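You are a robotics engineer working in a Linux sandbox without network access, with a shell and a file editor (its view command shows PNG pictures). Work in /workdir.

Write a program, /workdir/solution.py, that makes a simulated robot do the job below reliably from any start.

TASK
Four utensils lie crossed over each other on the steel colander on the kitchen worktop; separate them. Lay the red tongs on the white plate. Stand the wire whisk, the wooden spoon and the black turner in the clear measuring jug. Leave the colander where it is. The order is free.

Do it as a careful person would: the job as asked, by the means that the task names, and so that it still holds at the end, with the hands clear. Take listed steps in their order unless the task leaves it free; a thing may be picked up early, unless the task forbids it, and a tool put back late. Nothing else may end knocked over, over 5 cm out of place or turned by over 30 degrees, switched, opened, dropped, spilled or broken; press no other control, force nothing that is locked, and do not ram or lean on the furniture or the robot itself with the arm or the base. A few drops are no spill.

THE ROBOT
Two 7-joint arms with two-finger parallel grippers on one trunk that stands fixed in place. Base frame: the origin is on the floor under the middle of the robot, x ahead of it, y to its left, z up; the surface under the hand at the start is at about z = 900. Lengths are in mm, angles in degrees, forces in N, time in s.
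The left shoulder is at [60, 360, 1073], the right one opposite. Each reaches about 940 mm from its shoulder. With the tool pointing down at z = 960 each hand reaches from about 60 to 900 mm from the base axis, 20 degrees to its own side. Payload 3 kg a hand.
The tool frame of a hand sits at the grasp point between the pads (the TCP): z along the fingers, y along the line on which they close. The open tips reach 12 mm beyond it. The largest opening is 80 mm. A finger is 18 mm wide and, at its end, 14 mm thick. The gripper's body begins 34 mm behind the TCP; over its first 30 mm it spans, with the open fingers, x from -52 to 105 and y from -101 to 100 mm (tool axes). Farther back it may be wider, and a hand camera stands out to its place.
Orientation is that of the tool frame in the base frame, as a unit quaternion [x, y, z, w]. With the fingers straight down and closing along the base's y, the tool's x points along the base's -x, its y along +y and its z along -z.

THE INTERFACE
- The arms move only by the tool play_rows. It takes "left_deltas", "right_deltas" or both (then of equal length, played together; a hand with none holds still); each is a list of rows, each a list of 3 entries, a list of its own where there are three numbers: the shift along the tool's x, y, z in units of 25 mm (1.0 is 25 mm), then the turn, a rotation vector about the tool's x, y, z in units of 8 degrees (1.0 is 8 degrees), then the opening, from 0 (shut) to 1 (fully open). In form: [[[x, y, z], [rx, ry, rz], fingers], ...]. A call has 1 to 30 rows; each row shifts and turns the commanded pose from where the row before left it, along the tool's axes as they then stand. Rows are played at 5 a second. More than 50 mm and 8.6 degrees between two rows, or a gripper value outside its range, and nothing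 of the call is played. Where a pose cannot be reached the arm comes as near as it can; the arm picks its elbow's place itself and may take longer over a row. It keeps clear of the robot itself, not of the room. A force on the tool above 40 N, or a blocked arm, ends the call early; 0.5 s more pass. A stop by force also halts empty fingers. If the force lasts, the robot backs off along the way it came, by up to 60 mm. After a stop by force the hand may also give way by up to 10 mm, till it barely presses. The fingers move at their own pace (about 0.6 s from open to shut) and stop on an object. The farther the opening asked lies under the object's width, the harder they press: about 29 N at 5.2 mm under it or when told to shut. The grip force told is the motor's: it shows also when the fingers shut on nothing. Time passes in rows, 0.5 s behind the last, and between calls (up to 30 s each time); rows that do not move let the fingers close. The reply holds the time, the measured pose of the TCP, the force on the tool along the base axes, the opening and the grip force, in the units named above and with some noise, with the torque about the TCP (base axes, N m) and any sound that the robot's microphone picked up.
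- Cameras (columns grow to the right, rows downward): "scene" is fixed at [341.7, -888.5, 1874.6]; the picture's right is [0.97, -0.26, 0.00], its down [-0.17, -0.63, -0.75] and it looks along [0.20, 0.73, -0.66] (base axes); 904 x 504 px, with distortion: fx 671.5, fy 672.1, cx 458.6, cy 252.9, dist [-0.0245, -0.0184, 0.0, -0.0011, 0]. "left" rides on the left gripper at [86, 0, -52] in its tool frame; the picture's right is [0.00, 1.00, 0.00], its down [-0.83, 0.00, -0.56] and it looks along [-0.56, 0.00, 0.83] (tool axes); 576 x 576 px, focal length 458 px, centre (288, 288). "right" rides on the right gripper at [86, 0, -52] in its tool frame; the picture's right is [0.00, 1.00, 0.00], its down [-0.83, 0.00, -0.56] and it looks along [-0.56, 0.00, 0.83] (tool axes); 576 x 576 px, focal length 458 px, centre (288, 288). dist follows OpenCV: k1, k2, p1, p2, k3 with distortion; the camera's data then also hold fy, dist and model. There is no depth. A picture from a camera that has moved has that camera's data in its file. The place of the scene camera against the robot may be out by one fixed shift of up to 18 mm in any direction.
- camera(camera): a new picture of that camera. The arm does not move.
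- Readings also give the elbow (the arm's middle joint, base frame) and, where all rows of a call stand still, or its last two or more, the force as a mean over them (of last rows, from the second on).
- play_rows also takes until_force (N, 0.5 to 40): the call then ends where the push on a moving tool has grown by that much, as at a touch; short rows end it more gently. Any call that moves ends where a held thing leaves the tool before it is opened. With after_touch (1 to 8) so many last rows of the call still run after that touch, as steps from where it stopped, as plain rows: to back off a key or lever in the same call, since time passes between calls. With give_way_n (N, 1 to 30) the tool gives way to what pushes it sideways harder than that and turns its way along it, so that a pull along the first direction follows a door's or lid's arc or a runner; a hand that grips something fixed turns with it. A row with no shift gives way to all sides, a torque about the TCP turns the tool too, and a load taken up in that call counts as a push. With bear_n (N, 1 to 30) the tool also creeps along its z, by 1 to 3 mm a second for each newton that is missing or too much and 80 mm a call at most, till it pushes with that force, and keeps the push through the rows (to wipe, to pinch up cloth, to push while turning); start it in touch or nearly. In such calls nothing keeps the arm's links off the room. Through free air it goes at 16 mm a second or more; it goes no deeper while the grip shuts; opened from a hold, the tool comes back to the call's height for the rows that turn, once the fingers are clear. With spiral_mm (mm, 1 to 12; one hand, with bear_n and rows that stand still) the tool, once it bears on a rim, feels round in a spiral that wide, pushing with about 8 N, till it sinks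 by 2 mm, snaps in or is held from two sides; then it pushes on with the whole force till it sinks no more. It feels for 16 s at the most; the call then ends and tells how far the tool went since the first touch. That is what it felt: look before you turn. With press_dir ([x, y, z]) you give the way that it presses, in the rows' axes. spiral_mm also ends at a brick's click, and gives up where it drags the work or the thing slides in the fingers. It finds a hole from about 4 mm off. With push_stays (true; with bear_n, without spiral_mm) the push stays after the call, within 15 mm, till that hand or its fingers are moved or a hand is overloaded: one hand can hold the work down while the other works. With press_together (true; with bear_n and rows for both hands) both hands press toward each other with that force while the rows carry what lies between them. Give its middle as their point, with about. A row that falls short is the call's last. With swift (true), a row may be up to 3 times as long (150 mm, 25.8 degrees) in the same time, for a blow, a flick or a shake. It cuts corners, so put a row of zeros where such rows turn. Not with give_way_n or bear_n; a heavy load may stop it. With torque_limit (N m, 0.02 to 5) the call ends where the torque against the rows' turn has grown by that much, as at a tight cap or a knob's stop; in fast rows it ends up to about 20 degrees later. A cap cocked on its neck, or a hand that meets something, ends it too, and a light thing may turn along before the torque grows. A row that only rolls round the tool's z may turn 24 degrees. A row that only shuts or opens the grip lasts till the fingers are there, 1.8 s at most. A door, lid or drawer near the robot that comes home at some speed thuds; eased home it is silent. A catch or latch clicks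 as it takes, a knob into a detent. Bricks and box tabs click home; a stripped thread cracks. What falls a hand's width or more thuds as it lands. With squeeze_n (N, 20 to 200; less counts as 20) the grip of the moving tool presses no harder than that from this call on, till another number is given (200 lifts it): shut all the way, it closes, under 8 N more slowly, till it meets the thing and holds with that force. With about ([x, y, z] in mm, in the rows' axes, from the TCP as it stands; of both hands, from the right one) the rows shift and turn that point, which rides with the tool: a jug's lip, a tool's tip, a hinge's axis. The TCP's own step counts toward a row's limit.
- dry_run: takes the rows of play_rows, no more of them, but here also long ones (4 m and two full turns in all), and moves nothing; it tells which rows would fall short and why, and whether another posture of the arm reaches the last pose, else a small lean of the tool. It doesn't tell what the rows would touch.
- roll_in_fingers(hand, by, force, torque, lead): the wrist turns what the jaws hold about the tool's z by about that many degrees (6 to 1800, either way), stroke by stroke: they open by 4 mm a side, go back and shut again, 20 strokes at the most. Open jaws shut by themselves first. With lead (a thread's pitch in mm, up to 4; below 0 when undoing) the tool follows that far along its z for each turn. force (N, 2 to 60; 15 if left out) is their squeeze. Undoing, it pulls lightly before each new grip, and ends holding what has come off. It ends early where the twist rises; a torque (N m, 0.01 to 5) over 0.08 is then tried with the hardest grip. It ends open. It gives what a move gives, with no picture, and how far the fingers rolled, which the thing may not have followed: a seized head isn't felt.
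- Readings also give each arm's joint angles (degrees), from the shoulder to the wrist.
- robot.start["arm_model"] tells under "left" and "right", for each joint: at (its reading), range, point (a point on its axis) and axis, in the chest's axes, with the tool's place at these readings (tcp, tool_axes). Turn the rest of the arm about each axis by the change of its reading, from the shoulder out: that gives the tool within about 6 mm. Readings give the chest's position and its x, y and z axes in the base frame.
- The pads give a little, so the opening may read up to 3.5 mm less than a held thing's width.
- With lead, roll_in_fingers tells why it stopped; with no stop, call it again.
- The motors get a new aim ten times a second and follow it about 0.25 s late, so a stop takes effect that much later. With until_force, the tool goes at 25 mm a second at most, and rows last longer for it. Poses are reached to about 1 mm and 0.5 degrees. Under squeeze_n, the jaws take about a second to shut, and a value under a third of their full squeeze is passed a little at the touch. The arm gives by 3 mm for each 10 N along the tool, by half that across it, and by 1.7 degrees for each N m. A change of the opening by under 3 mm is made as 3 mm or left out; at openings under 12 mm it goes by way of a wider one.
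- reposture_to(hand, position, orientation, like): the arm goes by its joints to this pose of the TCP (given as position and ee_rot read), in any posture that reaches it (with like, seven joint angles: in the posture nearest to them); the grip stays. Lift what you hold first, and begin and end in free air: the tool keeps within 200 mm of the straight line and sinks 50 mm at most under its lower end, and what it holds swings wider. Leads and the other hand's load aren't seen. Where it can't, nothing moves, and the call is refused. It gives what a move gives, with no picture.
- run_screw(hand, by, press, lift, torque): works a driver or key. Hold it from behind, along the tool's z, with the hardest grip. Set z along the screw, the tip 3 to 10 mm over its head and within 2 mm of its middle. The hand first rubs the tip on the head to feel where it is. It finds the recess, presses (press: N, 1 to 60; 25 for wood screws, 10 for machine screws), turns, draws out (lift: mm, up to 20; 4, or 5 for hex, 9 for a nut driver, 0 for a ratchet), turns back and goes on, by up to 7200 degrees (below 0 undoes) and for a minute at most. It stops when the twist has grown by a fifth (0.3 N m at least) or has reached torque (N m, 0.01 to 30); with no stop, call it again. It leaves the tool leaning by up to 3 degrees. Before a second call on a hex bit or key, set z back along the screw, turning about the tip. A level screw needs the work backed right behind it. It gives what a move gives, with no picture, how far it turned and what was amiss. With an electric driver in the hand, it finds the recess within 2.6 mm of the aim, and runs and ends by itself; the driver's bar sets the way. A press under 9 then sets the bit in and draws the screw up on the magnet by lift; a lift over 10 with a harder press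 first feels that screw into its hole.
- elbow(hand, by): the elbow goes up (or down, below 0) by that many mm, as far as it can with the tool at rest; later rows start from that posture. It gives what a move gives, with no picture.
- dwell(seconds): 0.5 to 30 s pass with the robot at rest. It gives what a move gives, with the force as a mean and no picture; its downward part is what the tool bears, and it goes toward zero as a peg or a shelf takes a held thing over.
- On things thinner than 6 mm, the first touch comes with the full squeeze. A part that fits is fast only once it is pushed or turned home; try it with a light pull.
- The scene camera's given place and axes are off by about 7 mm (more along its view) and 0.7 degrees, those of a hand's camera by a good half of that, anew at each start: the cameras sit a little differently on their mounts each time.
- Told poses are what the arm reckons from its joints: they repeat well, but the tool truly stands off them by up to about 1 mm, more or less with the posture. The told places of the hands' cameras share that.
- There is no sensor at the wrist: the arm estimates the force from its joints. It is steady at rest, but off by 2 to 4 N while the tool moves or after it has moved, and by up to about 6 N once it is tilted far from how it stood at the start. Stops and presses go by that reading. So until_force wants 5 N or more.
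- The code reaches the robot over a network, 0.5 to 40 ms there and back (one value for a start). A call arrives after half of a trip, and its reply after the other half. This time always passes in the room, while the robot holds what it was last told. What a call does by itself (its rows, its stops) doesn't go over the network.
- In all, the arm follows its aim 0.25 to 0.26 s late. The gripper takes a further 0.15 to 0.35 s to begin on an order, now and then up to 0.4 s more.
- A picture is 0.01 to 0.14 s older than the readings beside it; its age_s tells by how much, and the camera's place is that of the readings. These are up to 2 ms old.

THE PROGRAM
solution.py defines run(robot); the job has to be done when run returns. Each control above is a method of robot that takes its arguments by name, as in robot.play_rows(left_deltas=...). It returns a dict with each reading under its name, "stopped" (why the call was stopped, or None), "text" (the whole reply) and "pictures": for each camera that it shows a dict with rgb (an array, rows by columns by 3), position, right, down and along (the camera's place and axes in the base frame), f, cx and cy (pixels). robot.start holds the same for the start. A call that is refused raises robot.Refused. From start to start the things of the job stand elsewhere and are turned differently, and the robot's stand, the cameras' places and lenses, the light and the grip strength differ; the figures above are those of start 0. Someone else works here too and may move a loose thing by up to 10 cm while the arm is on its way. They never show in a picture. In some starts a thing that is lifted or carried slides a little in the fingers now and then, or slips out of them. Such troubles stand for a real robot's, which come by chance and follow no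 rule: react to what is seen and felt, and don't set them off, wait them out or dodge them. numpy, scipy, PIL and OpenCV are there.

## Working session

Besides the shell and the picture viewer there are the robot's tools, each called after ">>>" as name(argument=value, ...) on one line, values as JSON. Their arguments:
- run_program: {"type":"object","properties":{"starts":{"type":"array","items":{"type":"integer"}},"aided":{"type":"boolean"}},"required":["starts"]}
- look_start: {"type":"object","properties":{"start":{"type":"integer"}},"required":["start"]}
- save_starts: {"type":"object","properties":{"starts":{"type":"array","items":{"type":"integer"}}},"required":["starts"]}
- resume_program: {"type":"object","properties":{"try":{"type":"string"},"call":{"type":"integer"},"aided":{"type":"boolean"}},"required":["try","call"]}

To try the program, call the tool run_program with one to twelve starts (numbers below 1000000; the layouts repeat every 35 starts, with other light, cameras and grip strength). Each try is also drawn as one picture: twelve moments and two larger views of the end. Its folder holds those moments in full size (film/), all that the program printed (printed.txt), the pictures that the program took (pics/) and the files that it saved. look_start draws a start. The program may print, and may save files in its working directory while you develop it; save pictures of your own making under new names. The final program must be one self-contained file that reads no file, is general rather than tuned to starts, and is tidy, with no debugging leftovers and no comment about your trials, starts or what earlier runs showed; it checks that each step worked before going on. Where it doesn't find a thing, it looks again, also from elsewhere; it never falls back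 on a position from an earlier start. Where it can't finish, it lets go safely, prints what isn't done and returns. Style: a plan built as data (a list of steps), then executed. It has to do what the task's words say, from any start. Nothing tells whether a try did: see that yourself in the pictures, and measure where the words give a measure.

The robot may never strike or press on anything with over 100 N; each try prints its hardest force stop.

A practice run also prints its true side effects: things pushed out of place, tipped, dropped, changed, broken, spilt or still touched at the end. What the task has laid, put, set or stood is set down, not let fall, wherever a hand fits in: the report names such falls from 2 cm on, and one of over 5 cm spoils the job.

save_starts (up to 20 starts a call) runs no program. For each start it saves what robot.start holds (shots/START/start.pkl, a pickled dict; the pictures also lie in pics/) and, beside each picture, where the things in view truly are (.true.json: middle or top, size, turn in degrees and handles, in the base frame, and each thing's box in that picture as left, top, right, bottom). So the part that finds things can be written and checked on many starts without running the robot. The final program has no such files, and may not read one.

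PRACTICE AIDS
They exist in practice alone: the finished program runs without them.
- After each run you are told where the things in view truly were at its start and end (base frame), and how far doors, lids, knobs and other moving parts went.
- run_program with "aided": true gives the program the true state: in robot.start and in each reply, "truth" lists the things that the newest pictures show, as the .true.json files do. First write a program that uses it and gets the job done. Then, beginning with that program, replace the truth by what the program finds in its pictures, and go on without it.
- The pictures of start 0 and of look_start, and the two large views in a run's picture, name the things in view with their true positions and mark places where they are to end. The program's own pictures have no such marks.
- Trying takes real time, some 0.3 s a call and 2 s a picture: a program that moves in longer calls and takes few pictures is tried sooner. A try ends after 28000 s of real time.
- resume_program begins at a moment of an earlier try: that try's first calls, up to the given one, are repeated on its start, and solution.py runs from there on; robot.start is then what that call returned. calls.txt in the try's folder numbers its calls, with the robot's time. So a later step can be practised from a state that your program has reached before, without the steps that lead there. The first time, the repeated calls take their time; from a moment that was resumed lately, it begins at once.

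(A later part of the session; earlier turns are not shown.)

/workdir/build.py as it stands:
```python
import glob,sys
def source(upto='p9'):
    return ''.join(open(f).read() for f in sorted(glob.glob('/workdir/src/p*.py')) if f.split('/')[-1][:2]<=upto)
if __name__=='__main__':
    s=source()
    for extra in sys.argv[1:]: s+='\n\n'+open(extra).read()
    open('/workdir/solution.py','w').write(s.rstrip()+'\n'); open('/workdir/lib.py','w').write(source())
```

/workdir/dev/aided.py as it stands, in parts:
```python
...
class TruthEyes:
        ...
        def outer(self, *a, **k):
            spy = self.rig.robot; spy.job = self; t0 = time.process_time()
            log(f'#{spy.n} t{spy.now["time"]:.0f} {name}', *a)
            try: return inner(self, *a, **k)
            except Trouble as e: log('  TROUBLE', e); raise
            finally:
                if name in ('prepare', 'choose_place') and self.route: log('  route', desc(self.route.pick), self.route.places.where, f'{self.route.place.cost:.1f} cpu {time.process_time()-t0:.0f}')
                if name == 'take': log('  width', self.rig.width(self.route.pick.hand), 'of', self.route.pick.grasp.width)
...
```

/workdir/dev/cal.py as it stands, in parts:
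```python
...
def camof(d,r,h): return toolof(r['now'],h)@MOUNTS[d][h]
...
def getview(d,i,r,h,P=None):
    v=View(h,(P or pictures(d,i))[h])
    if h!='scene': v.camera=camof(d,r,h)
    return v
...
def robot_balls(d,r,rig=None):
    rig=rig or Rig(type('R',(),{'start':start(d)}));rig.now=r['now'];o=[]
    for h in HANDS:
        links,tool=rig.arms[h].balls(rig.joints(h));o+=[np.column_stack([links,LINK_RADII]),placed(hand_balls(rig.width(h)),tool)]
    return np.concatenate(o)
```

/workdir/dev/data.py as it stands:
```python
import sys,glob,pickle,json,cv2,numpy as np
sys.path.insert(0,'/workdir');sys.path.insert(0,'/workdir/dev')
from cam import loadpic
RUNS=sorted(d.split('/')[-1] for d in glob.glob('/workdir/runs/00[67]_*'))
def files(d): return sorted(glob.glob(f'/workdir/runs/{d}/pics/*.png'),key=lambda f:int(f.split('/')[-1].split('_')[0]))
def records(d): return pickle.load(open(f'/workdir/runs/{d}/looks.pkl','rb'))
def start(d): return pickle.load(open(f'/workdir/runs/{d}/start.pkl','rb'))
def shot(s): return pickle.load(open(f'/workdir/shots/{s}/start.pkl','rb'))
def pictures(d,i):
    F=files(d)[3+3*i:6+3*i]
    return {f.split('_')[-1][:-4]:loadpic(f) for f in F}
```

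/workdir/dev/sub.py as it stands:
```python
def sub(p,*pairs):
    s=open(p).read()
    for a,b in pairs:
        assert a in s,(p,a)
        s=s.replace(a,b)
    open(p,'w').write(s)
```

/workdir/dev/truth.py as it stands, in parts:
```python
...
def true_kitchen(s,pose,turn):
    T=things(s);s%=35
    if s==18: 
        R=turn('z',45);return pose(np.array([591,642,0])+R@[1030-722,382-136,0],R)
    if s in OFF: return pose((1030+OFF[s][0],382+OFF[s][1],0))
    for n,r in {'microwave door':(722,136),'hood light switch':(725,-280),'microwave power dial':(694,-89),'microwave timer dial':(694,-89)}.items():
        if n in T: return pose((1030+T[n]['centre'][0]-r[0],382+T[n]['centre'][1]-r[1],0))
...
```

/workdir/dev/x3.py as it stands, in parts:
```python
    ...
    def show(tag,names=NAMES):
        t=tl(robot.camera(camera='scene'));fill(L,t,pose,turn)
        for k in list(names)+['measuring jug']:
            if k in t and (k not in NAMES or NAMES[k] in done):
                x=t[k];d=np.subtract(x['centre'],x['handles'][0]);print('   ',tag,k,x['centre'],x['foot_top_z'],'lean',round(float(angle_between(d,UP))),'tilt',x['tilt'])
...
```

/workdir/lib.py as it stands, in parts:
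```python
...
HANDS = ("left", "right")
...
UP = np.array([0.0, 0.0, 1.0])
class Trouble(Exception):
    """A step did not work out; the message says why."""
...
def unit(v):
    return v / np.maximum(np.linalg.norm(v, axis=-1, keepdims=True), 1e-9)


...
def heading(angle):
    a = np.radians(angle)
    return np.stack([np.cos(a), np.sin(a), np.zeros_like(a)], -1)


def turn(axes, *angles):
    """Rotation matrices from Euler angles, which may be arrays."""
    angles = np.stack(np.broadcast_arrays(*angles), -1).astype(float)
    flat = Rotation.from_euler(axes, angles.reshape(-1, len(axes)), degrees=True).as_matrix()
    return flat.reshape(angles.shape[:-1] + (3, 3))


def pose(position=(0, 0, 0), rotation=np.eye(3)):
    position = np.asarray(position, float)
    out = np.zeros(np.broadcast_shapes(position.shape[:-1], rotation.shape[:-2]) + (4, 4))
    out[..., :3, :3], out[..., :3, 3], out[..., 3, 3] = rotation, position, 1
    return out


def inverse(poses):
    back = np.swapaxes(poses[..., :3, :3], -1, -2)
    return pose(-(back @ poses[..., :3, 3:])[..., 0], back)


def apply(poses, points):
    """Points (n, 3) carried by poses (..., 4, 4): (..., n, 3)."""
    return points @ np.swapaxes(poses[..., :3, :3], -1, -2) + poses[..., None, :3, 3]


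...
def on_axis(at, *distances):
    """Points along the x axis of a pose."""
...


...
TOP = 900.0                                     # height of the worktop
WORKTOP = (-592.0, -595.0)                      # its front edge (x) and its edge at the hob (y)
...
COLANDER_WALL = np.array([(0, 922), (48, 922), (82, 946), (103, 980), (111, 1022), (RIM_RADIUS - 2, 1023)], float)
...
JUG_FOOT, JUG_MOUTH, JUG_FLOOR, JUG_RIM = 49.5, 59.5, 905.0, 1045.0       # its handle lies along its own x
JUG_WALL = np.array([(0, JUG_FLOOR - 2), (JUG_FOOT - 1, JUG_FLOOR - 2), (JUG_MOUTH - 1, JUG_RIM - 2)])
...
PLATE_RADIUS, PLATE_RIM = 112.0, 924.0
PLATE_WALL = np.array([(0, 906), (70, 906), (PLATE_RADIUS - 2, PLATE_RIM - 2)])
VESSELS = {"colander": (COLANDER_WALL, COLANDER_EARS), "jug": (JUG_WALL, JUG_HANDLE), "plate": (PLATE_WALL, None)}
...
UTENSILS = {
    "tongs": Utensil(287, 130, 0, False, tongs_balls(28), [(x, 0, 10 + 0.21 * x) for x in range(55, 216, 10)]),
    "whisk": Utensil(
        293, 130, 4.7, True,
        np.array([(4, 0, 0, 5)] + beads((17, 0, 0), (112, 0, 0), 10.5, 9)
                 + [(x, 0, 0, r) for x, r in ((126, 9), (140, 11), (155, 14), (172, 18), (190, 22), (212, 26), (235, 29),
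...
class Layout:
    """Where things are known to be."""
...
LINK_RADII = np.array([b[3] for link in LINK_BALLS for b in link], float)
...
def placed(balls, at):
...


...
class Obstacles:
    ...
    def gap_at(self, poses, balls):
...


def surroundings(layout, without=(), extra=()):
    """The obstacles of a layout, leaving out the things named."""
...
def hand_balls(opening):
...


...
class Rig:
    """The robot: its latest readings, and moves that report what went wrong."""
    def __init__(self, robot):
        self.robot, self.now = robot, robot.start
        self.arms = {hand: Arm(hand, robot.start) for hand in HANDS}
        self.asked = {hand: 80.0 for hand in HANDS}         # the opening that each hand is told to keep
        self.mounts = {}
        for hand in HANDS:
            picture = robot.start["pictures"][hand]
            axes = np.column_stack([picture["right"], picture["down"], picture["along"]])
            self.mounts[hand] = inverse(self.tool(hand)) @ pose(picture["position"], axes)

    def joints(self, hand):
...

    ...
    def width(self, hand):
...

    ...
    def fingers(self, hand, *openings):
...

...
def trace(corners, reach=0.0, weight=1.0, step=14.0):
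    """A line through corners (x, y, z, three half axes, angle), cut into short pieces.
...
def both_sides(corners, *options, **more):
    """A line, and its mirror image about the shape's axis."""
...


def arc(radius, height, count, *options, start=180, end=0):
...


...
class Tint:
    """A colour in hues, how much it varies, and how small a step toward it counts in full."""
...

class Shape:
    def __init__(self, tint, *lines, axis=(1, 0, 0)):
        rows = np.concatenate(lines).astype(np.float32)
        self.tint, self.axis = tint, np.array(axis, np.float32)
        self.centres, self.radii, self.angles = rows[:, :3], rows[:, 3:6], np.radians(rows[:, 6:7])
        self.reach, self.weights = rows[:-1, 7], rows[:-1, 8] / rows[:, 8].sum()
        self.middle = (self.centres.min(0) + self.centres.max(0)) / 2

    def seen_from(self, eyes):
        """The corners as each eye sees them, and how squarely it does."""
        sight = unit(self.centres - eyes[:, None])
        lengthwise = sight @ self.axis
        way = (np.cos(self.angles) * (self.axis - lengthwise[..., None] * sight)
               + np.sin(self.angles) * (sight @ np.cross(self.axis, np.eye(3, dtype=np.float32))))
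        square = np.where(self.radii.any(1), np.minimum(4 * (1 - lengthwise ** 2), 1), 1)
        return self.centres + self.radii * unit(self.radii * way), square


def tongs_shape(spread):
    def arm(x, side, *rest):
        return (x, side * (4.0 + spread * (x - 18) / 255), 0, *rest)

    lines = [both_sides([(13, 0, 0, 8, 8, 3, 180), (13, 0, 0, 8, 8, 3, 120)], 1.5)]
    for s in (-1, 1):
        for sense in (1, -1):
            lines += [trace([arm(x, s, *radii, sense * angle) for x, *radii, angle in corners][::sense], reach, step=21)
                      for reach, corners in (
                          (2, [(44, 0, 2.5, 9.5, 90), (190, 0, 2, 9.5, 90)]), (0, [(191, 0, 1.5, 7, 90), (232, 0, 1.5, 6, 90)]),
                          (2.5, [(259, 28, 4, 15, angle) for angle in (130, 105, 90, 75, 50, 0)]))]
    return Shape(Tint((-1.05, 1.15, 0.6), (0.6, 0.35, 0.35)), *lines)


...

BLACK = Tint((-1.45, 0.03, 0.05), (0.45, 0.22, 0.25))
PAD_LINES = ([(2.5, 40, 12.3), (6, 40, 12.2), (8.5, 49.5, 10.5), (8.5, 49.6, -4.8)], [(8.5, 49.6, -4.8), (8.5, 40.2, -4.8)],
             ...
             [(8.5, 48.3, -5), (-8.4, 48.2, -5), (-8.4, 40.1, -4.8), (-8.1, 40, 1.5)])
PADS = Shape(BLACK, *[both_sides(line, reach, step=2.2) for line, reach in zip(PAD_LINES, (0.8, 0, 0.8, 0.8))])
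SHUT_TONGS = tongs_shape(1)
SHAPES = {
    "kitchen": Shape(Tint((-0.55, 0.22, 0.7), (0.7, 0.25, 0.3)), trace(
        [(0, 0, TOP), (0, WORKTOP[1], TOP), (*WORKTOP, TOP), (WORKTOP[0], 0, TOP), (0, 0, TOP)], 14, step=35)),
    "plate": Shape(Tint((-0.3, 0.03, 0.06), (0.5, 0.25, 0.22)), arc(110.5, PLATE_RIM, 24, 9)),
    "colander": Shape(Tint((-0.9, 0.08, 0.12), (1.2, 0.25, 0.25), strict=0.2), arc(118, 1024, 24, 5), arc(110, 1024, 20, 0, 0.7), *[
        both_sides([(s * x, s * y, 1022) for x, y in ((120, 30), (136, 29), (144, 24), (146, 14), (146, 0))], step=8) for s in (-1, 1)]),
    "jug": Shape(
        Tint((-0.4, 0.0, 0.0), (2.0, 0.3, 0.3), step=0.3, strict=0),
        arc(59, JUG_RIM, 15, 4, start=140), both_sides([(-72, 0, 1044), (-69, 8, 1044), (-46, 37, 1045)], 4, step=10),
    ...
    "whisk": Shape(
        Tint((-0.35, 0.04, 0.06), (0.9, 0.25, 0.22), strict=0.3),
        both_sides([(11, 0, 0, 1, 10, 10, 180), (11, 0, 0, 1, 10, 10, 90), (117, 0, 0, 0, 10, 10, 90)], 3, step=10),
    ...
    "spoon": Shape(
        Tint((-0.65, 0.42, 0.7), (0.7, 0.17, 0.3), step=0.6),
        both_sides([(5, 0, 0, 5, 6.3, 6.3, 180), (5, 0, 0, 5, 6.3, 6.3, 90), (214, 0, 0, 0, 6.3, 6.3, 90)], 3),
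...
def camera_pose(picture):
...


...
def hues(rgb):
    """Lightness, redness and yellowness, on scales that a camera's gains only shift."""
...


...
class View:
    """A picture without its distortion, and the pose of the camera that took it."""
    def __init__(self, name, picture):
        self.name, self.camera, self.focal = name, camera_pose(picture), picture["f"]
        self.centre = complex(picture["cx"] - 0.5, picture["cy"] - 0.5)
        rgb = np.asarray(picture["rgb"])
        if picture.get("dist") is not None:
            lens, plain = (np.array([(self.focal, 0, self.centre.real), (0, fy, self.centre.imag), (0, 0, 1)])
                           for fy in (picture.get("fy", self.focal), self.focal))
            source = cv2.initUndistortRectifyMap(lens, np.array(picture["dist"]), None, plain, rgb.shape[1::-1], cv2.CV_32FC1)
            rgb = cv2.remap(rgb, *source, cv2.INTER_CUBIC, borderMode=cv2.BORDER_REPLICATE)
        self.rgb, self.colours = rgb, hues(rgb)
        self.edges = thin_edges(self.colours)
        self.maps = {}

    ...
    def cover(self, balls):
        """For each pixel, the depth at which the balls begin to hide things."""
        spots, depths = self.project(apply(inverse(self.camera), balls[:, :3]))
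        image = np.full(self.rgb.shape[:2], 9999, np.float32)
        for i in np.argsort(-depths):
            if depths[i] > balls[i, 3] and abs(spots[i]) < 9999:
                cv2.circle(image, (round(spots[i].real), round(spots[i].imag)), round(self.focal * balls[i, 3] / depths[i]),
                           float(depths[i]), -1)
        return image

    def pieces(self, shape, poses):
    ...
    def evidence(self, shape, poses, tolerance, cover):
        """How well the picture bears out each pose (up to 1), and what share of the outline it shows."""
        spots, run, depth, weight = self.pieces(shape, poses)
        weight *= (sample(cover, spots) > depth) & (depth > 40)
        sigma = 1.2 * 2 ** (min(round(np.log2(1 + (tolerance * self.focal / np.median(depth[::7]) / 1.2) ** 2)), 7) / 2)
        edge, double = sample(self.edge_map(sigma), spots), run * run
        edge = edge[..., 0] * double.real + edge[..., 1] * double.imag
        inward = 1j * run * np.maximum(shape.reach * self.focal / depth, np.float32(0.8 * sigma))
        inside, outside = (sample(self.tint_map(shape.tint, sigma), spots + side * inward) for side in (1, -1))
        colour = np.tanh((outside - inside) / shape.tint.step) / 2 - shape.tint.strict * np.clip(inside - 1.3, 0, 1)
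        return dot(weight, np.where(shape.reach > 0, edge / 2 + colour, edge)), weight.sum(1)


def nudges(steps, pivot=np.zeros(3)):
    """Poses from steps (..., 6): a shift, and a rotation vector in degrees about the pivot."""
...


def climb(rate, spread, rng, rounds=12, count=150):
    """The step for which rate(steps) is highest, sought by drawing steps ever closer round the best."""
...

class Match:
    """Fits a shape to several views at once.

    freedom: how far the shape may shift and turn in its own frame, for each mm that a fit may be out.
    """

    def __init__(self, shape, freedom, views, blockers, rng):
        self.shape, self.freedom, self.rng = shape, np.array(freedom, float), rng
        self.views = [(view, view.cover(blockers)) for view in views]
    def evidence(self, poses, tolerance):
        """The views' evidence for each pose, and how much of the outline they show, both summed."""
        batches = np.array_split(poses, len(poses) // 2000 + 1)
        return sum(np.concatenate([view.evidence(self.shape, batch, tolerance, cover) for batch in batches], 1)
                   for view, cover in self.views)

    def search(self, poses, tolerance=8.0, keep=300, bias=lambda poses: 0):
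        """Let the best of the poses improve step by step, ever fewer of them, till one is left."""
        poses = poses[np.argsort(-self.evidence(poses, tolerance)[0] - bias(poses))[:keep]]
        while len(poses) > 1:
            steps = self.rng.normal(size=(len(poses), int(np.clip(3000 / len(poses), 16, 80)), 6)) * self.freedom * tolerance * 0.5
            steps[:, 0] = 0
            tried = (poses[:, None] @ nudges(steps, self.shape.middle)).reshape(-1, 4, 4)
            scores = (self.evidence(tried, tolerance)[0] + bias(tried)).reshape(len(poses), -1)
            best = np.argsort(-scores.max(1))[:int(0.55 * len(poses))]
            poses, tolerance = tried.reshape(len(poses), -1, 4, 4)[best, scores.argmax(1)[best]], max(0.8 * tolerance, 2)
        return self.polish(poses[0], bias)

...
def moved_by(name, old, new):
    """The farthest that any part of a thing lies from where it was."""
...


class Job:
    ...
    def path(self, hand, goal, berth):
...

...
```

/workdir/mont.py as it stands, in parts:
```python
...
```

```bash
cd /workdir && cat > dev/tilt.py <<'E'
from cal import *
np.set_printoptions(precision=2,suppress=True,linewidth=200)
rng=np.random.default_rng(0);A=[]
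for d in RUNS[4:12]:
    R=records(d);rig=Rig(type('R',(),{'start':start(d)}))
    for h in HANDS:
        o=[];last=None
        for i,r in enumerate(R[:16]):
            if 'colander' not in r['truth']: continue
            cam=camof(d,r,h)
            if last is not None and np.abs(cam-last).max()<1: continue
            last=cam;v=getview(d,i,r,h);cov=v.cover(robot_balls(d,r,rig))
            for n in ('colander','plate'):
                at=r['truth'][n];sh=SHAPES[n]
                if v.evidence(sh,at[None],2,cov)[1][0]<0.7: continue
                def P(st): return cam@nudges(np.c_[np.zeros((len(st),3)),st,np.zeros(len(st))],np.array([0,0,95.]))
                e=np.zeros(2)
                for tol,sp in ((4,.6),(1,.2)): e=e+climb(lambda st:v.evidence(sh,cam@inverse(P(e+st))@at,tol,cov)[0],np.ones(2)*sp,rng,6,70)
                o.append((n[0]+str(int(np.linalg.norm(cam[:3,3]-at[:3,3]-1000*UP)/10)),e));A.append((n=='plate',*e))
        print(d[-2:],h[0],*[f'{n}({e[0]:.2f},{e[1]:.2f})' for n,e in o[:9]])
A=np.array(A);print([(A[A[:,0]==k].mean(0),A[A[:,0]==k].std(0)) for k in (0,1)])
E
time python3 dev/tilt.py
```

```text
35 l p37(-0.46,0.06) c36(0.37,-0.28) c80(-1.14,0.69) p50(-0.40,-0.10) c46(-0.05,0.50) c46(-0.10,0.19) c41(-0.02,-0.19) c39(-0.18,0.15) p72(0.00,-0.20)
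35 r c56(0.19,0.19) c36(0.00,0.21) p22(0.38,-0.26) c56(0.03,-0.03) p77(-0.07,0.72)
36 l c56(-0.78,-0.25) p46(-0.78,0.10) c37(-0.87,0.05) c80(-0.83,-0.03) p60(-1.00,0.09) c56(-0.80,0.01) c70(-0.69,-0.11)
36 r c55(-0.55,0.50) c36(0.05,0.97) p54(0.27,0.86) p36(1.03,1.82) p21(0.72,0.66) c45(0.17,0.03)
37 l p46(-0.39,-0.11) c36(0.37,-0.34) p49(-0.04,-0.16) c61(-0.00,0.23) c54(-0.23,0.18)
37 r c56(0.06,0.01) c37(0.12,0.37) p10(0.46,0.11) p23(0.47,0.08) p68(-0.25,0.15)
38 l p50(-0.65,-0.35) c36(-0.59,-0.42) c36(-0.88,-0.64) c86(-0.20,-0.74) p56(0.14,-0.15) c69(-0.98,-0.94) c56(-0.24,-0.46)
38 r c64(0.20,0.25) c35(0.10,0.74) p21(0.52,-0.40) c55(-0.12,0.06) p69(0.30,0.45)
39 l c58(-0.13,-0.40) p39(-0.66,-0.08) c37(-0.53,0.33) c51(-0.48,-0.20) c47(-0.25,-0.23) c45(0.02,-1.05) c59(-0.51,-0.26) p48(-0.26,-0.13)
39 r c62(-0.15,0.21) c36(-0.27,-0.34) c36(0.01,-0.46) c58(0.12,-0.03) p78(0.55,0.07) p16(-1.10,0.84) p16(-1.76,0.60) p18(-1.36,1.37) p23(0.15,-0.70)
44 l p44(-0.35,-0.02) c37(-0.05,-0.34) p14(-2.27,1.41) p28(-0.25,0.35) c38(0.10,-0.27)
44 r c59(-0.07,-0.31) c37(0.35,0.16) p55(0.34,-0.30) c37(0.08,0.22) p60(-0.00,-0.20)
50 l p46(-0.30,-0.14) c37(0.82,0.03) c56(-0.18,0.21) p49(0.24,0.02) c55(0.20,0.36) c49(0.66,0.16)
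50 r c59(-0.59,0.11) c36(0.14,-0.00) p52(-1.01,0.24) p36(0.78,1.69) p23(-0.64,-0.74) c46(-0.98,0.84)
53 l c65(-1.02,-0.13) c37(-0.39,0.49) p22(-0.69,0.39) c25(-1.07,-0.24) p52(-0.16,0.32) p62(-0.11,0.07) p58(-0.11,-0.18) p59(-0.20,-0.22)
53 r c47(0.45,0.17) p67(0.83,0.72) c47(0.29,0.36) p67(0.57,0.26) c43(0.97,1.51) p65(1.15,0.46) c72(0.37,0.42) p96(0.78,0.51) c72(0.37,0.29)
[(array([ 0.  , -0.16,  0.04]), array([0.  , 0.47, 0.44])), (array([ 1.  , -0.09,  0.24]), array([0.  , 0.72, 0.56]))]
real	0m23.402s
user	0m23.176s
sys	0m0.458s
```

```bash
cd /workdir && python3 - <<'E'
import sys;sys.path.insert(0,'dev')
from sub import sub
s=open('src/p6_views.py').read();s=s[:s.index('class Match:')].rstrip()+'\n';open('src/p6_views.py','w').write(s)
sub('src/p6_views.py',
('''class Shape:
    def __init__(self, tint, *lines, axis=(1, 0, 0)):
        rows = np.concatenate(lines).astype(np.float32)
        self.tint, self.axis = tint, np.array(axis, np.float32)
''','''class Shape:
    """How a thing looks.  freedom: the shifts and turns, in its own frame, that move its outline by about 1 mm."""

    def __init__(self, tint, freedom, *lines, axis=(1, 0, 0)):
        rows = np.concatenate(lines).astype(np.float32)
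        self.tint, self.freedom, self.axis = tint, np.array(freedom, float), np.array(axis, np.float32)
'''),
("return Shape(Tint((-1.05, 1.15, 0.6), (0.6, 0.35, 0.35)), *lines)","return Shape(Tint((-1.35, 1.2, 0.72), (0.6, 0.3, 0.35)), (1.4, 1, 1, 1.5, 0.5, 0.5), *lines)"),
("BLACK = Tint((-1.45, 0.03, 0.05), (0.45, 0.22, 0.25))","BLACK = Tint((-1.7, 0.08, 0.1), (0.5, 0.22, 0.25))"),
("PADS = Shape(BLACK, *[","PADS = Shape(BLACK, (1, 1, 1, 0, 0, 0), *["),
("Shape(Tint((-0.55, 0.22, 0.7), (0.7, 0.25, 0.3)), trace(","Shape(Tint((-0.65, 0.21, 0.6), (0.7, 0.25, 0.25)), (1, 1, 0, 0, 0, 0.2), trace("),
("(0.5, 0.25, 0.22)), arc(110.5","(0.5, 0.25, 0.22)), (1, 1, 0, 0, 0, 0), arc(110.5"),
('''Shape(Tint((-0.9, 0.08, 0.12), (1.2, 0.25, 0.25), strict=0.2), arc(118, 1024, 24, 5), arc(110, 1024, 20, 0, 0.7), *[
        both_sides([(s * x, s * y, 1022) for x, y in ((120, 30), (136, 29), (144, 24), (146, 14), (146, 0))], step=8) for s in (-1, 1)]),''',
'''Shape(
        Tint((-0.9, 0.08, 0.12), (1.2, 0.25, 0.25), strict=0.2), (1, 1, 0, 0, 0, 0.7),
        arc(118, 1024, 24, 5), arc(110, 1024, 20, 0, 0.7),
        *[both_sides([(s * x, y, 1022) for x, y in ((120, 30), (136, 29), (144, 24), (146, 14), (146, 0))], step=8)
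          for s in (-1, 1)], axis=UP),'''),
("step=0.3, strict=0),","step=0.3, strict=0), (1, 1, 0, 0, 0, 1.2),"),
("(0.9, 0.25, 0.22), strict=0.3),","(0.9, 0.25, 0.22), strict=0.3), (1.4, 1, 1, 0, 0.5, 0.5),"),
("Tint((-0.65, 0.42, 0.7), (0.7, 0.17, 0.3), step=0.6),","Tint((-0.8, 0.42, 0.6), (0.7, 0.2, 0.3), step=0.5), (1.4, 1, 1, 3, 0.5, 0.5),"),
("        BLACK,\n","        BLACK, (1.4, 1, 1, 2, 0.5, 0.5),\n"),
("""        self.rgb, self.colours = rgb, hues(rgb)
""","""        self.rgb, self.colours = rgb, hues(rgb)
        self.glare = cv2.erode((rgb.min(-1) > 248).astype(np.uint8), np.ones((9, 9), np.uint8)) > 0
"""),
("""                           float(depths[i]), -1)
""","""                           float(depths[i]), -1)
        image[self.glare] = 0
"""),
("sigma = 1.2 * 2 ** (min(round(np.log2(1 + (tolerance * self.focal / np.median(depth[::7]) / 1.2) ** 2)), 7) / 2)",
 "sigma = 1.7 * 2 ** (min(round(np.log2(1 + (tolerance * self.focal / np.median(depth[::7]) / 1.7) ** 2)), 6) / 2)"),
("np.float32(0.8 * sigma))","np.float32(0.7 * sigma))"))
E
cat > src/p7_eyes.py <<'E'


def no_bias(_):
    return 0.0


class Match:
    """Fits a shape to several views at once.  bias(poses) adds what is known beforehand to their evidence."""

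    def __init__(self, shape, views, blockers, rng):
        self.shape, self.rng = shape, rng
        self.views = [(view, view.cover(blockers)) for view in views]

    def evidence(self, poses, tolerance):
        """The views' evidence for each pose, and how much of the outline they show, both summed."""
        batches = np.array_split(poses, len(poses) // 2000 + 1)
        return sum(np.concatenate([view.evidence(self.shape, batch, tolerance, cover) for batch in batches], 1)
                   for view, cover in self.views)

    def around(self, at, size, count):
        """Poses scattered round at."""
        steps = self.rng.normal(size=at.shape[:-2] + (count, 6)) * self.shape.freedom * size
        steps[..., 0, :] = 0
        return at[..., None, :, :] @ nudges(steps, self.shape.middle)

    def search(self, poses, tolerance, keep, bias=no_bias):
        """Let the best of the poses improve step by step, ever fewer of them, till one is left."""
        poses, finest = poses[np.argsort(-self.evidence(poses, tolerance)[0])[:keep]], tolerance / 4
        while len(poses) > 1:
            tried = self.around(poses, tolerance / 2, int(np.clip(2400 / len(poses), 16, 60)))
            flat = tried.reshape(-1, 4, 4)
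            scores = (self.evidence(flat, tolerance)[0] + bias(flat)).reshape(len(poses), -1)
            best = np.argsort(-scores.max(1))[:int(0.55 * len(poses))]
            poses, tolerance = tried[best, scores.argmax(1)[best]], max(0.8 * tolerance, finest)
        return self.polish(poses[0], tolerance, bias)

    def polish(self, at, tolerance, bias):
        """The best pose close to at, turned any way round the shape's axis."""
        def rate(poses):
            return self.evidence(poses, tolerance)[0] + bias(poses)

        if self.shape.freedom[3:] @ self.shape.axis:
            spun = at @ nudges(np.outer(np.arange(0, 360, 4), np.append([0, 0, 0], self.shape.axis)))
            at = spun[rate(spun).argmax()]
        for tolerance in (tolerance, 0.4 * tolerance):
            step = climb(lambda steps: rate(at @ nudges(steps, self.shape.middle)), self.shape.freedom * tolerance, self.rng)
            at = at @ nudges(step, self.shape.middle)
        return at

    def finding(self, at):
        each = np.array([view.evidence(self.shape, at[None], 1.0, cover) for view, cover in self.views])[..., 0]
        distances = [np.linalg.norm(view.camera[:3, 3] - apply(at, self.shape.middle[None])) for view, _ in self.views]
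        return Finding(at, *each.sum(0), each[:, 0] @ (400 / np.maximum(distances, 250)) ** 2)


@dataclass
class Finding:
    at: np.ndarray
    score: float
    shown: float
    clarity: float          # the score, with near views counting more

    @property
    def quality(self):
        return self.score / (self.shown + 0.15)


# ---------------------------------------------------------------------------------- where things may be

def nearness(old, stations, weight):
    """A bias for poses whose stations (distance along the axis, leeway) stay where they were."""
    points, leeway = np.outer([s[0] for s in stations], [1, 0, 0]), np.array([s[1] for s in stations])

    def bias(poses):
        square = ((apply(poses, points) - apply(old, points)) ** 2).sum(-1)
        spin = 1 - poses[:, :3, 1] @ old[:3, 1]
        return -weight * ((square / (square + leeway ** 2)).sum(-1) + np.minimum(8 * spin, 0.5))
    return bias


def support(name, obstacles):
    """A bias for poses in which both halves of the utensil rest on something."""
    balls = UTENSILS[name].balls
    halves = balls[balls[:, 0] < UTENSILS[name].balance], balls[balls[:, 0] >= UTENSILS[name].balance]

    def bias(poses):
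        gaps = np.array([obstacles.gap_at(poses, half) for half in halves])
        return -0.12 * (gaps ** 2 / (gaps ** 2 + 3.0 ** 2)).sum(0)
    return bias


def spots_on_top(kitchen, count, rng):
    return apply(kitchen, rng.uniform((WORKTOP[0], -1100, 0), (-30, -30, 0), (count, 3)))


def spots_round(centre, radius, count, rng):
    return centre + radius * np.sqrt(rng.random((count, 1))) * heading(rng.uniform(0, 360, count))


def lying(name, middles, rng):
    """Poses of a utensil that lies about level, its middle at these points."""
    count, utensil = len(middles), UTENSILS[name]
    spin = rng.normal(0, 6, count) + 180 * (name == "turner") * (rng.random(count) < 0.2)
    rotation = turn("ZYX", rng.uniform(0, 360, count), rng.normal(-utensil.slope, 1.5, count), spin)
    return pose(middles, rotation) @ pose((-utensil.length / 2, 0, 0))


def leaning(name, centre, wall, reach, count, rng):
    """Poses of a utensil that leans on a vessel's rim, one end resting within reach of its centre."""
    foot = spots_round(centre, reach, count, rng)
    foot[:, 2] = np.interp(np.hypot(*(foot - centre).T[:2]), *wall.T, right=TOP) + 7
    axis = unit(centre + (wall[-1, 0] - 5) * heading(rng.uniform(0, 360, count)) + (wall[-1, 1] + 6) * UP - foot)
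    head_down = rng.random((count, 1)) < 0.35
    foot, axis = foot + head_down * UTENSILS[name].length * axis, np.where(head_down, -axis, axis)
    return pose(foot, turn("ZYX", np.degrees(np.arctan2(axis[:, 1], axis[:, 0])), -np.degrees(np.arcsin(axis[:, 2])),
                           rng.uniform(0, 360, count)))


def guesses(name, layout, rng):
    """Groups of poses that a thing may have, the likeliest group first."""
    if name in VESSELS:
        yield pose(spots_on_top(layout.kitchen, 30000, rng), turn("z", rng.uniform(0, 360, 30000)))
        return
    centres = {vessel: layout.things[vessel][:3, 3] for vessel in VESSELS if vessel in layout.things}
    if "colander" in centres:
        yield lying(name, spots_round(centres["colander"], 135, 40000, rng) + rng.uniform(1029, 1053, (40000, 1)) * UP, rng)
    if "jug" in centres:
        yield leaning(name, centres["jug"], JUG_WALL, JUG_FOOT - 6, 15000, rng)
    if "plate" in centres:
        yield np.concatenate([lying(name, spots_round(centres["plate"], 110, 20000, rng) + (PLATE_RIM + 10) * UP, rng),
                              leaning(name, centres["plate"], PLATE_WALL, 300, 15000, rng)])
    yield lying(name, spots_on_top(layout.kitchen, 120000, rng) + (TOP + 8 + 2.5 * UTENSILS[name].slope) * UP, rng)
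    if "colander" in centres:
        yield np.concatenate([leaning(name, centres["colander"], COLANDER_WALL, reach, 40000, rng) for reach in (110, 340)])


def upright(name, at):
    """The same pose with z as far up as the utensil's symmetry allows."""
    if name == "whisk":
        return at @ pose(rotation=turn("x", np.degrees(np.arctan2(-at[2, 1], at[2, 2]))))
    return at @ pose(rotation=turn("x", 180)) if name in ("tongs", "spoon") and at[2, 2] < 0 else at


# ---------------------------------------------------------------------------------- the eyes

CAMERAS = (*HANDS, "scene")
LOOKING_ORDER = ("colander", "plate", "jug", "spoon", "turner", "tongs", "whisk")     # what bears others comes first
GOOD_QUALITY = {"kitchen": 0.3, "colander": 0.2, "plate": 0.4, "jug": 0.2,
                "spoon": 0.25, "turner": 0.2, "tongs": 0.25, "whisk": 0.28}
COLANDER_SHELL = np.array([(*r * heading(way)[:2], z, 13) for r, z in ((60, 925), (80, 945), (93, 968), (101, 990), (104, 1010))
                           for way in np.arange(0.0, 360, 11)])


class Eyes:
    """Keeps the layout up to date with what the cameras show."""

    def __init__(self, rig, layout):
        self.rig, self.layout = rig, layout
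        self.rng = np.random.default_rng(0)
        self.scene_camera = camera_pose(rig.robot.start["pictures"]["scene"])
        self.clarity = Counter()        # how clearly each vessel has been seen where it is
        self.views = []
        for hand in HANDS:
            self.calibrate(hand, View(hand, rig.robot.start["pictures"][hand]))

    def calibrate(self, hand, view):
        """Find how a hand's camera really sits from where it shows the open fingers."""
        match = Match(PADS, [view], np.zeros((0, 4)), self.rng)
        pads = match.finding(match.search(match.around(self.rig.tool(hand), 6, 20000), 0.8, 60))
        if pads.quality > 0.3:
            self.rig.mounts[hand] = inverse(pads.at) @ view.camera

    def take_pictures(self):
        self.views = [View(name, self.rig.robot.camera(camera=name)["pictures"][name]) for name in CAMERAS]
        for view in self.views:
            view.camera = self.rig.tool(view.name) @ self.rig.mounts[view.name] if view.name in HANDS else self.scene_camera

    def blockers(self, name):
        """Balls round whatever may hide the thing."""
        balls = []
        for hand in HANDS:
            links, tool = self.rig.arms[hand].balls(self.rig.joints(hand))
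            balls += [np.column_stack([links, LINK_RADII]), placed(hand_balls(self.rig.width(hand)), tool)]
        for other, at in self.layout.things.items():
            if other != name and other in UTENSILS:
                balls.append(placed(UTENSILS[other].balls[UTENSILS[other].balls[:, 3] < 15], at))
            elif other != name and other == "colander":
                balls.append(placed(COLANDER_SHELL, at))
        return np.concatenate(balls)

    def match(self, name, views):
        return Match(SHAPES[name], views, self.blockers(name), self.rng)

    def find_kitchen(self):
        """Find the worktop before the robot, and with it how the scene camera really stands."""
        self.take_pictures()
        match, count = self.match("kitchen", self.views[:2]), 60000
        stands = pose(self.rng.uniform((-1450, -900, 0), (-750, 300, 0), (count, 3)), turn("z", self.rng.uniform(-70, 70, count)))
        found = match.finding(match.search(inverse(stands), 14, 200))
        self.found = {"kitchen": found}
        if found.quality < GOOD_QUALITY["kitchen"] / 2:
            raise Trouble("the worktop is not in sight")
        self.layout.kitchen = found.at
        self.align_scene((16, 8, 4))

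    def align_scene(self, tolerances):
        """Shift and turn the scene camera till it shows the known things where they are."""
        view = self.views[-1]
        known = [(self.match(name, [view]), at) for name, at in {"kitchen": self.layout.kitchen, **self.layout.things}.items()]
        pivot = apply(inverse(view.camera) @ self.layout.kitchen, SHAPES["kitchen"].middle[None])[0]
        spread = np.array([1, 1, 1.5, 0.06, 0.06, 0.06])
        for tolerance in tolerances:
            def rate(steps):
                back = view.camera @ inverse(view.camera @ nudges(steps, pivot))
                return (sum(match.evidence(back @ at, tolerance)[0] for match, at in known)
                        - 0.01 * ((steps / spread / tolerance) ** 2).sum(1))
            self.scene_camera = view.camera = view.camera @ nudges(climb(rate, spread * tolerance, self.rng), pivot)

    def look(self, held=None):
        """Take new pictures and bring the layout up to date.  With held (hand, name, pose in it), gives that pose anew."""
        self.take_pictures()
        for name in LOOKING_ORDER:
            if not held or name != held[1]:
                self.update(name)
        self.align_scene((2,))
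        return held and self.find_in_hand(*held)

    def update(self, name):
        """Follow a thing that has stayed about where it was; else seek it; forget it if it is plainly gone."""
        things, good = self.layout.things, GOOD_QUALITY[name]
        match, old, bias = self.match(name, self.views), things.get(name), no_bias
        if name in UTENSILS:
            bias = support(name, surroundings(self.layout, LOOKING_ORDER[LOOKING_ORDER.index(name):]))
        near = far = None
        if old is not None:
            stay = nearness(old, [(0, 5), (UTENSILS[name].length if name in UTENSILS else 0, 5)], 0.05)
            near = match.finding(match.search(match.around(old, 4, 600), 4, 8, lambda poses: stay(poses) + bias(poses)))
        if near is None or (near.quality < 1.3 * good and near.shown > 0.3):
            for group in guesses(name, self.layout, self.rng):
                found = match.finding(match.search(group, 8, 200, bias))
                far = max(filter(None, (far, found)), key=lambda f: f.score)
                if far.quality > 1.3 * good and far.shown > 1:
                    break
        self.found[name] = near, far
        if far and far.quality > good and far.score > max(1.2 * good, 1.3 * near.score + 0.4 * good if near else 0):
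            things[name], self.clarity[name] = upright(name, far.at), far.clarity
        elif near and near.quality < good / 3 and near.shown > 1:
            del things[name]
        elif near and near.quality > 0.7 * good and (name in UTENSILS or near.clarity > 0.8 * self.clarity[name]
                                                     or moved_by(name, old, near.at) > 7):
            things[name], self.clarity[name] = upright(name, near.at), near.clarity

    def find_in_hand(self, hand, name, in_hand):
        match = Match(SHUT_TONGS if name == "tongs" else SHAPES[name], self.views, self.blockers(name), self.rng)
        tool = self.rig.tool(hand)
        stay = nearness(tool @ in_hand, [(inverse(in_hand)[0, 3], 4), (0, 15), (UTENSILS[name].length, 15)], 0.05)
        steps = self.rng.normal(size=(8000, 6)) * (6, 1, 4, 4, 20, 4) * self.rng.random((8000, 1)) ** 0.5
        found = match.finding(match.search(tool @ nudges(steps) @ in_hand, 5, 100, stay))
        self.found[name] = found, None
        return inverse(tool) @ found.at
E
python3 build.py
cat > dev/replay.py <<'E'
import sys,time;sys.path.insert(0,'/workdir/dev')
from data import *
from lib import *
from truth import true_kitchen
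np.set_printoptions(precision=1,suppress=True,linewidth=200)
class Fake:
    def __init__(s,d): s.start=start(d);s.d=d
    def at(s,i): s.P=pictures(s.d,i)
    def camera(s,camera): return {'pictures':{camera:s.P[camera]}}
def err(n,at,tr):
    if n in VESSELS:
        dy=(np.degrees(np.arctan2(*(inverse(tr)@at)[[1,0],0]))+90)%(360 if n=='jug' else 180)-90
        return np.linalg.norm((at-tr)[:3,3]),0 if n=='plate' else dy
    L=UTENSILS[n].length;o={'tongs':6,'whisk':4}.get(n,0)
    return tuple(np.linalg.norm(on_axis(at,0,L)-on_axis(tr,o,L+o),axis=1))
def replay(d,upto=99):
    R=records(d);rob=Fake(d);rig=Rig(rob);lay=Layout();t0=time.process_time();eyes=Eyes(rig,lay);rob.at(0);eyes.find_kitchen();log=[]
    k=inverse(true_kitchen(R[0]['s'],pose,turn))@lay.kitchen
    out=[f"{d} kitchen {k[:2,3]} {np.degrees(k[1,0]):.1f} q{eyes.found['kitchen'].quality:.2f} t{time.process_time()-t0:.0f}"];heldname=None
    for i,r in enumerate(R[:upto]):
        rob.at(i);rig.now=r['now'];t0=time.process_time();eyes.found={}
        if r['held']: heldname=r['held'][1];lay.things.pop(heldname,None)
        elif heldname:
            if heldname in r['before']: lay.things[heldname]=r['before'][heldname]
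            heldname=None
        before=dict(lay.things);h=eyes.look(r['held']);est=dict(lay.things)
        if r['held']: est[heldname]=rig.tool(r['held'][0])@h
        row=[]
        for n in LOOKING_ORDER:
            near,far=eyes.found[n];tr=r['truth'].get(n);e=err(n,est[n],tr) if n in est and tr is not None else None
            f=lambda x:f'{x.quality*100:.0f}/{x.shown:.1f}' if x else '-'
            row.append(f"{n[:2].upper() if n==heldname else n[:2]} "+(f'{e[0]:.0f},{e[1]:.0f}' if e else 'NONE')+f" q{f(near)}"+(f'>{f(far)}' if far else ''))
        log.append(dict(est=est,before=before,found=eyes.found,scene=eyes.scene_camera,mounts=dict(rig.mounts),kitchen=lay.kitchen,t=time.process_time()-t0))
        out.append(f"{i:2d} {r['step'][:3]} t{time.process_time()-t0:2.0f} "+' | '.join(row))
    pickle.dump(log,open(f'/tmp/rp_{d}.pkl','wb'));open(f'/tmp/rp_{d}.txt','w').write('\n'.join(out)+'\n');return out
if __name__=='__main__':
    cv2.setNumThreads(1)
    from multiprocessing import Pool
    ds=[d for d in RUNS if len(sys.argv)<3 or d.split('start')[1] in sys.argv[2:]]
    with Pool(2) as p: p.starmap(replay,[(d,int(sys.argv[1])) for d in ds],1)
E
export OMP_NUM_THREADS=1 OPENBLAS_NUM_THREADS=1; time python3 dev/replay.py 99 35 50; cat /tmp/rp_007_start35.txt /tmp/rp_007_start50.txt
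```

```text
007_start35 kitchen [ 4.3 -4. ] -0.6 q0.49 t3
 0 sur t18 co 5,2 q->25/2.5 | pl 5,0 q->78/2.0 | ju 3,-1 q->47/1.9 | sp 6,7 q->39/2.8 | tu 8,11 q->27/2.2 | to 13,5 q->41/2.2 | wh 10,16 q->46/2.3
 1 sur t 3 co 4,0 q45/1.4 | pl 5,0 q65/0.7 | ju 2,1 q46/2.0 | sp 4,5 q55/1.6 | tu 5,5 q47/1.7 | to 9,4 q54/2.0 | wh 8,19 q45/2.2
 2 sur t 3 co 2,1 q50/1.6 | pl 5,0 q69/0.8 | ju 2,1 q37/0.9 | sp 4,4 q56/2.4 | tu 5,4 q51/2.0 | to 10,3 q63/2.8 | wh 11,21 q50/2.0
 3 tak t 3 co 2,1 q47/1.2 | pl 5,0 q74/1.1 | ju 2,1 q33/1.9 | sp 4,6 q46/1.4 | tu 5,5 q33/1.7 | to 6,2 q46/2.1 | wh 9,14 q48/1.8
 4 aim t 3 co 2,1 q46/1.0 | pl 4,0 q72/2.1 | ju 2,1 q35/2.0 | sp 4,5 q55/1.2 | tu 3,3 q37/1.6 | TO 3,29 q31/1.3 | wh 5,14 q45/1.9
 5 aim t 3 co 2,1 q44/1.0 | pl 4,0 q69/1.9 | ju 2,1 q36/1.9 | sp 4,5 q55/1.4 | tu 3,4 q37/1.5 | TO 6,31 q33/1.4 | wh 5,14 q47/1.8
 6 put t 3 co 2,1 q43/1.1 | pl 4,0 q67/1.7 | ju 2,1 q36/1.9 | sp 3,5 q53/1.1 | tu 4,4 q36/1.5 | to 2,3 q54/1.9 | wh 6,15 q47/1.8
 7 ins t 3 co 2,1 q41/1.2 | pl 5,0 q79/2.4 | ju 2,1 q35/1.8 | sp 4,6 q56/1.4 | tu 4,4 q43/1.0 | to 4,6 q52/2.1 | wh 9,15 q48/1.2
 8 tak t 3 co 2,1 q45/1.8 | pl 5,0 q61/1.6 | ju 2,1 q50/1.9 | sp 3,4 q60/2.5 | tu 4,3 q50/2.2 | to 4,4 q47/2.0 | wh 8,17 q55/2.6
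 9 aim t 3 co 2,1 q41/2.2 | pl 5,0 q60/1.4 | ju 2,1 q48/2.1 | sp 5,6 q50/2.7 | tu 5,4 q42/2.8 | to 5,6 q38/1.9 | WH 5,21 q51/1.8
10 aim t 5 co 2,1 q43/2.2 | pl 10,0 q51/1.8>53/1.8 | ju 2,1 q46/2.1 | sp 5,7 q57/2.6 | tu 4,5 q47/2.8 | to 5,7 q34/1.9 | WH 2,11 q50/1.8
11 aim t 5 co 2,1 q46/2.1 | pl 8,0 q46/1.3>48/1.3 | ju 2,1 q47/2.1 | sp 6,9 q60/2.8 | tu 4,6 q42/2.5 | to 5,4 q41/0.9 | WH 7,20 q50/1.5
12 put t25 co 2,1 q44/2.1 | pl 8,0 q48/1.3>51/1.3 | ju 1,1 q46/1.5 | sp 4,5 q67/2.6 | tu 4,5 q47/2.6 | to 5,7 q29/1.3>29/1.3 | wh 6,18 q30/2.3>50/2.3
13 ins t 4 co 2,1 q41/1.9 | pl 8,0 q52/1.6>55/1.6 | ju 1,1 q42/2.8 | sp 2,5 q68/2.4 | tu 6,4 q42/2.6 | to 5,7 q34/1.7 | wh 3,15 q45/2.9
14 tak t 3 co 2,1 q47/1.4 | pl 7,0 q64/1.6 | ju 1,1 q32/1.7 | sp 5,4 q62/2.0 | tu 6,5 q42/1.5 | to 4,6 q49/1.2 | wh 15,28 q41/1.8
15 aim t 3 co 2,1 q45/1.7 | pl 7,0 q64/1.0 | ju 1,1 q34/1.8 | SP 2,6 q65/1.7 | tu 6,5 q41/1.7 | to 7,8 q48/0.5 | wh 14,28 q39/1.9
16 aim t21 co 2,1 q45/1.9 | pl 6,0 q44/1.1>46/1.1 | ju 1,1 q32/1.6 | SP 2,8 q58/1.6 | tu 5,2 q46/2.0 | to 5,5 q30/0.9>30/0.9 | wh 16,26 q37/1.8
17 put t25 co 2,1 q52/1.9 | pl 6,0 q50/1.2>52/1.2 | ju 1,1 q27/1.5 | sp 5,3 q-9/1.4>50/1.5 | tu 6,3 q53/2.4 | to 5,5 q12/1.3>13/1.3 | wh 18,34 q40/1.7
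18 ins t17 co 2,1 q50/1.4 | pl 5,0 q69/2.2 | ju 1,1 q33/2.6 | sp 5,3 q36/2.4 | tu 6,4 q45/1.5 | to 5,8 q55/1.8 | wh 19,35 q34/2.6>35/2.6
19 tak t 7 co 2,1 q37/1.3 | pl 18,0 q34/0.6>27/1.8 | ju 1,1 q42/1.8 | sp 1,6 q29/1.9>35/1.9 | tu 5,8 q31/2.0 | to 18,9 q34/0.3 | wh 22,34 q39/2.0
20 aim t 6 co 2,1 q52/1.9 | pl 16,0 q64/0.6 | ju 1,1 q39/1.8 | sp 4,3 q32/1.9>34/1.9 | TU 3,3 q55/1.3 | to 17,10 q40/0.3 | wh 23,38 q40/1.9
21 aim t 6 co 2,1 q49/1.9 | pl 16,0 q56/0.3 | ju 1,1 q37/1.9 | sp 3,6 q32/1.9>37/1.9 | TU 3,5 q52/1.4 | to 17,10 q-3/0.0 | wh 24,38 q39/1.9
22 put t17 co 2,1 q52/1.9 | pl 21,0 q38/0.2 | ju 2,1 q35/2.2 | sp 3,5 q33/1.9 | tu 8,16 q2/1.5>22/1.6 | to 17,10 q0/0.0 | wh 24,35 q39/2.3
23 ins t 3 co 2,1 q52/2.0 | pl 17,0 q60/0.6 | ju 2,1 q36/2.6 | sp 5,4 q36/2.4 | tu 2,7 q33/2.2 | to 16,8 q36/0.3 | wh 27,35 q41/2.7
007_start50 kitchen [  4.9 -13.1] -0.8 q0.48 t3
 0 sur t18 co 5,-1 q->25/2.4 | pl 1,0 q->73/2.3 | ju 5,-1 q->37/1.9 | sp 24,12 q->35/2.1 | tu 3,5 q->32/2.7 | to 11,12 q->39/2.4 | wh 4,32 q->46/2.2
 1 sur t 4 co 5,0 q43/1.2 | pl 1,0 q66/0.7 | ju 4,0 q30/2.3 | sp 2,2 q59/1.5 | tu 4,4 q60/1.3 | to 11,16 q60/1.7 | wh 7,30 q53/2.0
 2 sur t 3 co 4,-1 q46/1.9 | pl 1,0 q56/1.8 | ju 4,0 q28/1.3 | sp 3,2 q45/2.3 | tu 3,5 q51/2.5 | to 5,15 q40/2.7 | wh 6,26 q50/3.0
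 3 tak t 3 co 4,-1 q44/1.3 | pl 3,0 q72/1.6 | ju 4,0 q34/1.1 | sp 2,2 q54/1.8 | tu 3,3 q62/1.8 | to 7,15 q52/1.5 | wh 4,27 q49/1.3
 4 aim t 3 co 4,-1 q47/1.4 | pl 4,0 q68/1.4 | ju 2,-2 q28/1.8 | sp 2,3 q59/2.0 | tu 3,3 q64/1.9 | TO 16,39 q38/1.0 | wh 4,29 q53/2.0
 5 aim t 3 co 4,-1 q47/1.5 | pl 4,0 q58/1.2 | ju 2,-2 q29/1.8 | sp 3,3 q60/2.0 | tu 3,3 q64/1.9 | TO 14,31 q36/1.1 | wh 4,29 q53/2.0
 6 put t 3 co 4,-1 q46/1.5 | pl 4,0 q65/1.2 | ju 2,-2 q28/1.8 | sp 3,3 q60/2.0 | tu 3,3 q64/1.9 | to 2,4 q56/1.6 | wh 4,30 q53/2.0
 7 ins t 3 co 4,-1 q47/1.5 | pl 3,0 q81/2.5 | ju 2,-2 q28/1.8 | sp 3,3 q60/2.0 | tu 3,3 q65/1.9 | to 3,4 q54/2.8 | wh 3,29 q53/2.0
 8 tak t 4 co 4,-1 q48/1.3 | pl 3,0 q54/0.4 | ju 2,-2 q34/1.8 | sp 2,3 q50/1.6 | tu 3,4 q58/1.3 | to 3,4 q-4/0.1 | wh 3,28 q46/1.5
 9 aim t 6 co 5,-4 q35/0.9 | pl 3,0 q9/0.0 | ju 2,-2 q24/2.0>24/2.0 | sp 1,2 q67/1.1 | tu 3,6 q61/1.1 | to 3,4 q7/0.0 | WH 6,18 q27/1.1
10 aim t 5 co 5,-4 q38/0.9 | pl 3,0 q16/0.0 | ju 2,-2 q24/1.9>24/1.9 | sp 2,2 q70/1.0 | tu 3,5 q66/1.2 | to 3,4 q0/0.0 | WH 12,20 q27/1.3
11 aim t 5 co 5,-4 q40/1.0 | pl 3,0 q0/0.0 | ju 2,-2 q19/1.8>19/1.8 | sp 2,2 q62/1.2 | tu 3,5 q67/1.2 | to 3,4 q0/0.0 | WH 13,12 q25/1.1
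12 put t19 co 5,-4 q41/1.1 | pl 3,0 q33/0.1 | ju 2,-2 q21/2.0>22/1.9 | sp 2,2 q68/1.3 | tu 3,5 q63/1.4 | to 3,4 q9/0.1 | wh 14,24 q32/2.1>32/2.1
13 ins t18 co 5,-4 q42/2.1 | pl 3,0 q43/0.2 | ju 2,-2 q28/2.4 | sp 2,1 q58/2.6 | tu 4,5 q55/2.4 | to 4,5 q24/0.1 | wh 14,23 q32/2.6>33/2.7
14 tak t38 co 5,-4 q41/1.3 | pl 3,0 q57/0.4 | ju 2,-2 q27/1.7 | sp 1,3 q62/1.7 | tu 4,6 q55/1.3 | to 4,5 q29/0.6>29/0.6 | wh 22,23 q27/1.7>27/1.7
15 aim t20 co 5,-4 q45/1.3 | pl 3,0 q10/0.0 | ju 2,-2 q25/1.7>23/1.7 | SP 3,5 q53/1.6 | tu 4,6 q63/1.2 | to 4,5 q7/0.1 | wh 21,23 q26/1.7>18/2.8
16 aim t20 co 5,-4 q45/1.3 | pl 3,0 q48/0.2 | ju 2,-2 q22/1.3>22/1.3 | SP 4,2 q41/1.5 | tu 4,6 q63/1.1 | to 5,6 q38/0.2 | wh 21,24 q24/1.4>21/2.8
17 put t24 co 5,-4 q44/1.2 | pl 3,0 q57/0.4 | ju 2,-2 q15/1.1>20/1.3 | sp 2,1 q-9/1.6>53/1.9 | tu 3,6 q59/1.2 | to 5,7 q57/0.4 | wh 24,39 q24/1.5>22/2.9
18 ins t21 co 5,-4 q47/2.3 | pl 3,0 q42/0.2 | ju 2,-2 q26/2.2>26/2.2 | sp 7,6 q46/2.7 | tu 5,6 q54/2.3 | to 5,8 q26/0.1 | wh 24,26 q36/2.6>36/2.5
19 tak t22 co 5,-4 q46/1.6 | pl 3,0 q45/0.4>47/0.5 | ju 2,-2 q23/1.7>24/1.7 | sp 2,6 q39/1.6 | tu 3,6 q59/1.8 | to 3,6 q55/0.8 | wh 20,31 q23/1.6>26/2.0
20 aim t20 co 5,-4 q47/2.5 | pl 3,0 q61/0.8 | ju 2,-2 q22/1.5>18/2.1 | sp 2,4 q51/1.9 | TU 3,6 q41/1.7 | to 4,6 q38/1.1 | wh 18,24 q30/1.5>25/3.0
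21 aim t19 co 5,-4 q47/2.6 | pl 3,0 q57/0.8 | ju 2,-2 q21/1.5>17/2.2 | sp 2,4 q51/1.9 | TU 3,4 q40/1.7 | to 4,6 q52/1.1 | wh 18,23 q32/1.4>24/3.0
22 put t24 co 5,-4 q47/2.7 | pl 3,0 q64/0.8 | ju 2,-2 q23/2.2>23/2.2 | sp 2,5 q39/2.4 | tu 8,11 q9/2.1>31/2.1 | to 4,6 q52/1.1 | wh 16,21 q29/2.0>29/2.0
23 ins t18 co 5,-4 q49/2.7 | pl 3,0 q61/0.7 | ju 2,-2 q28/2.4 | sp 2,6 q44/2.2 | tu 9,11 q26/2.4 | to 4,6 q61/1.0 | wh 16,22 q32/2.4>35/2.2
real	5m30.439s
user	8m39.642s
sys	0m3.395s
```

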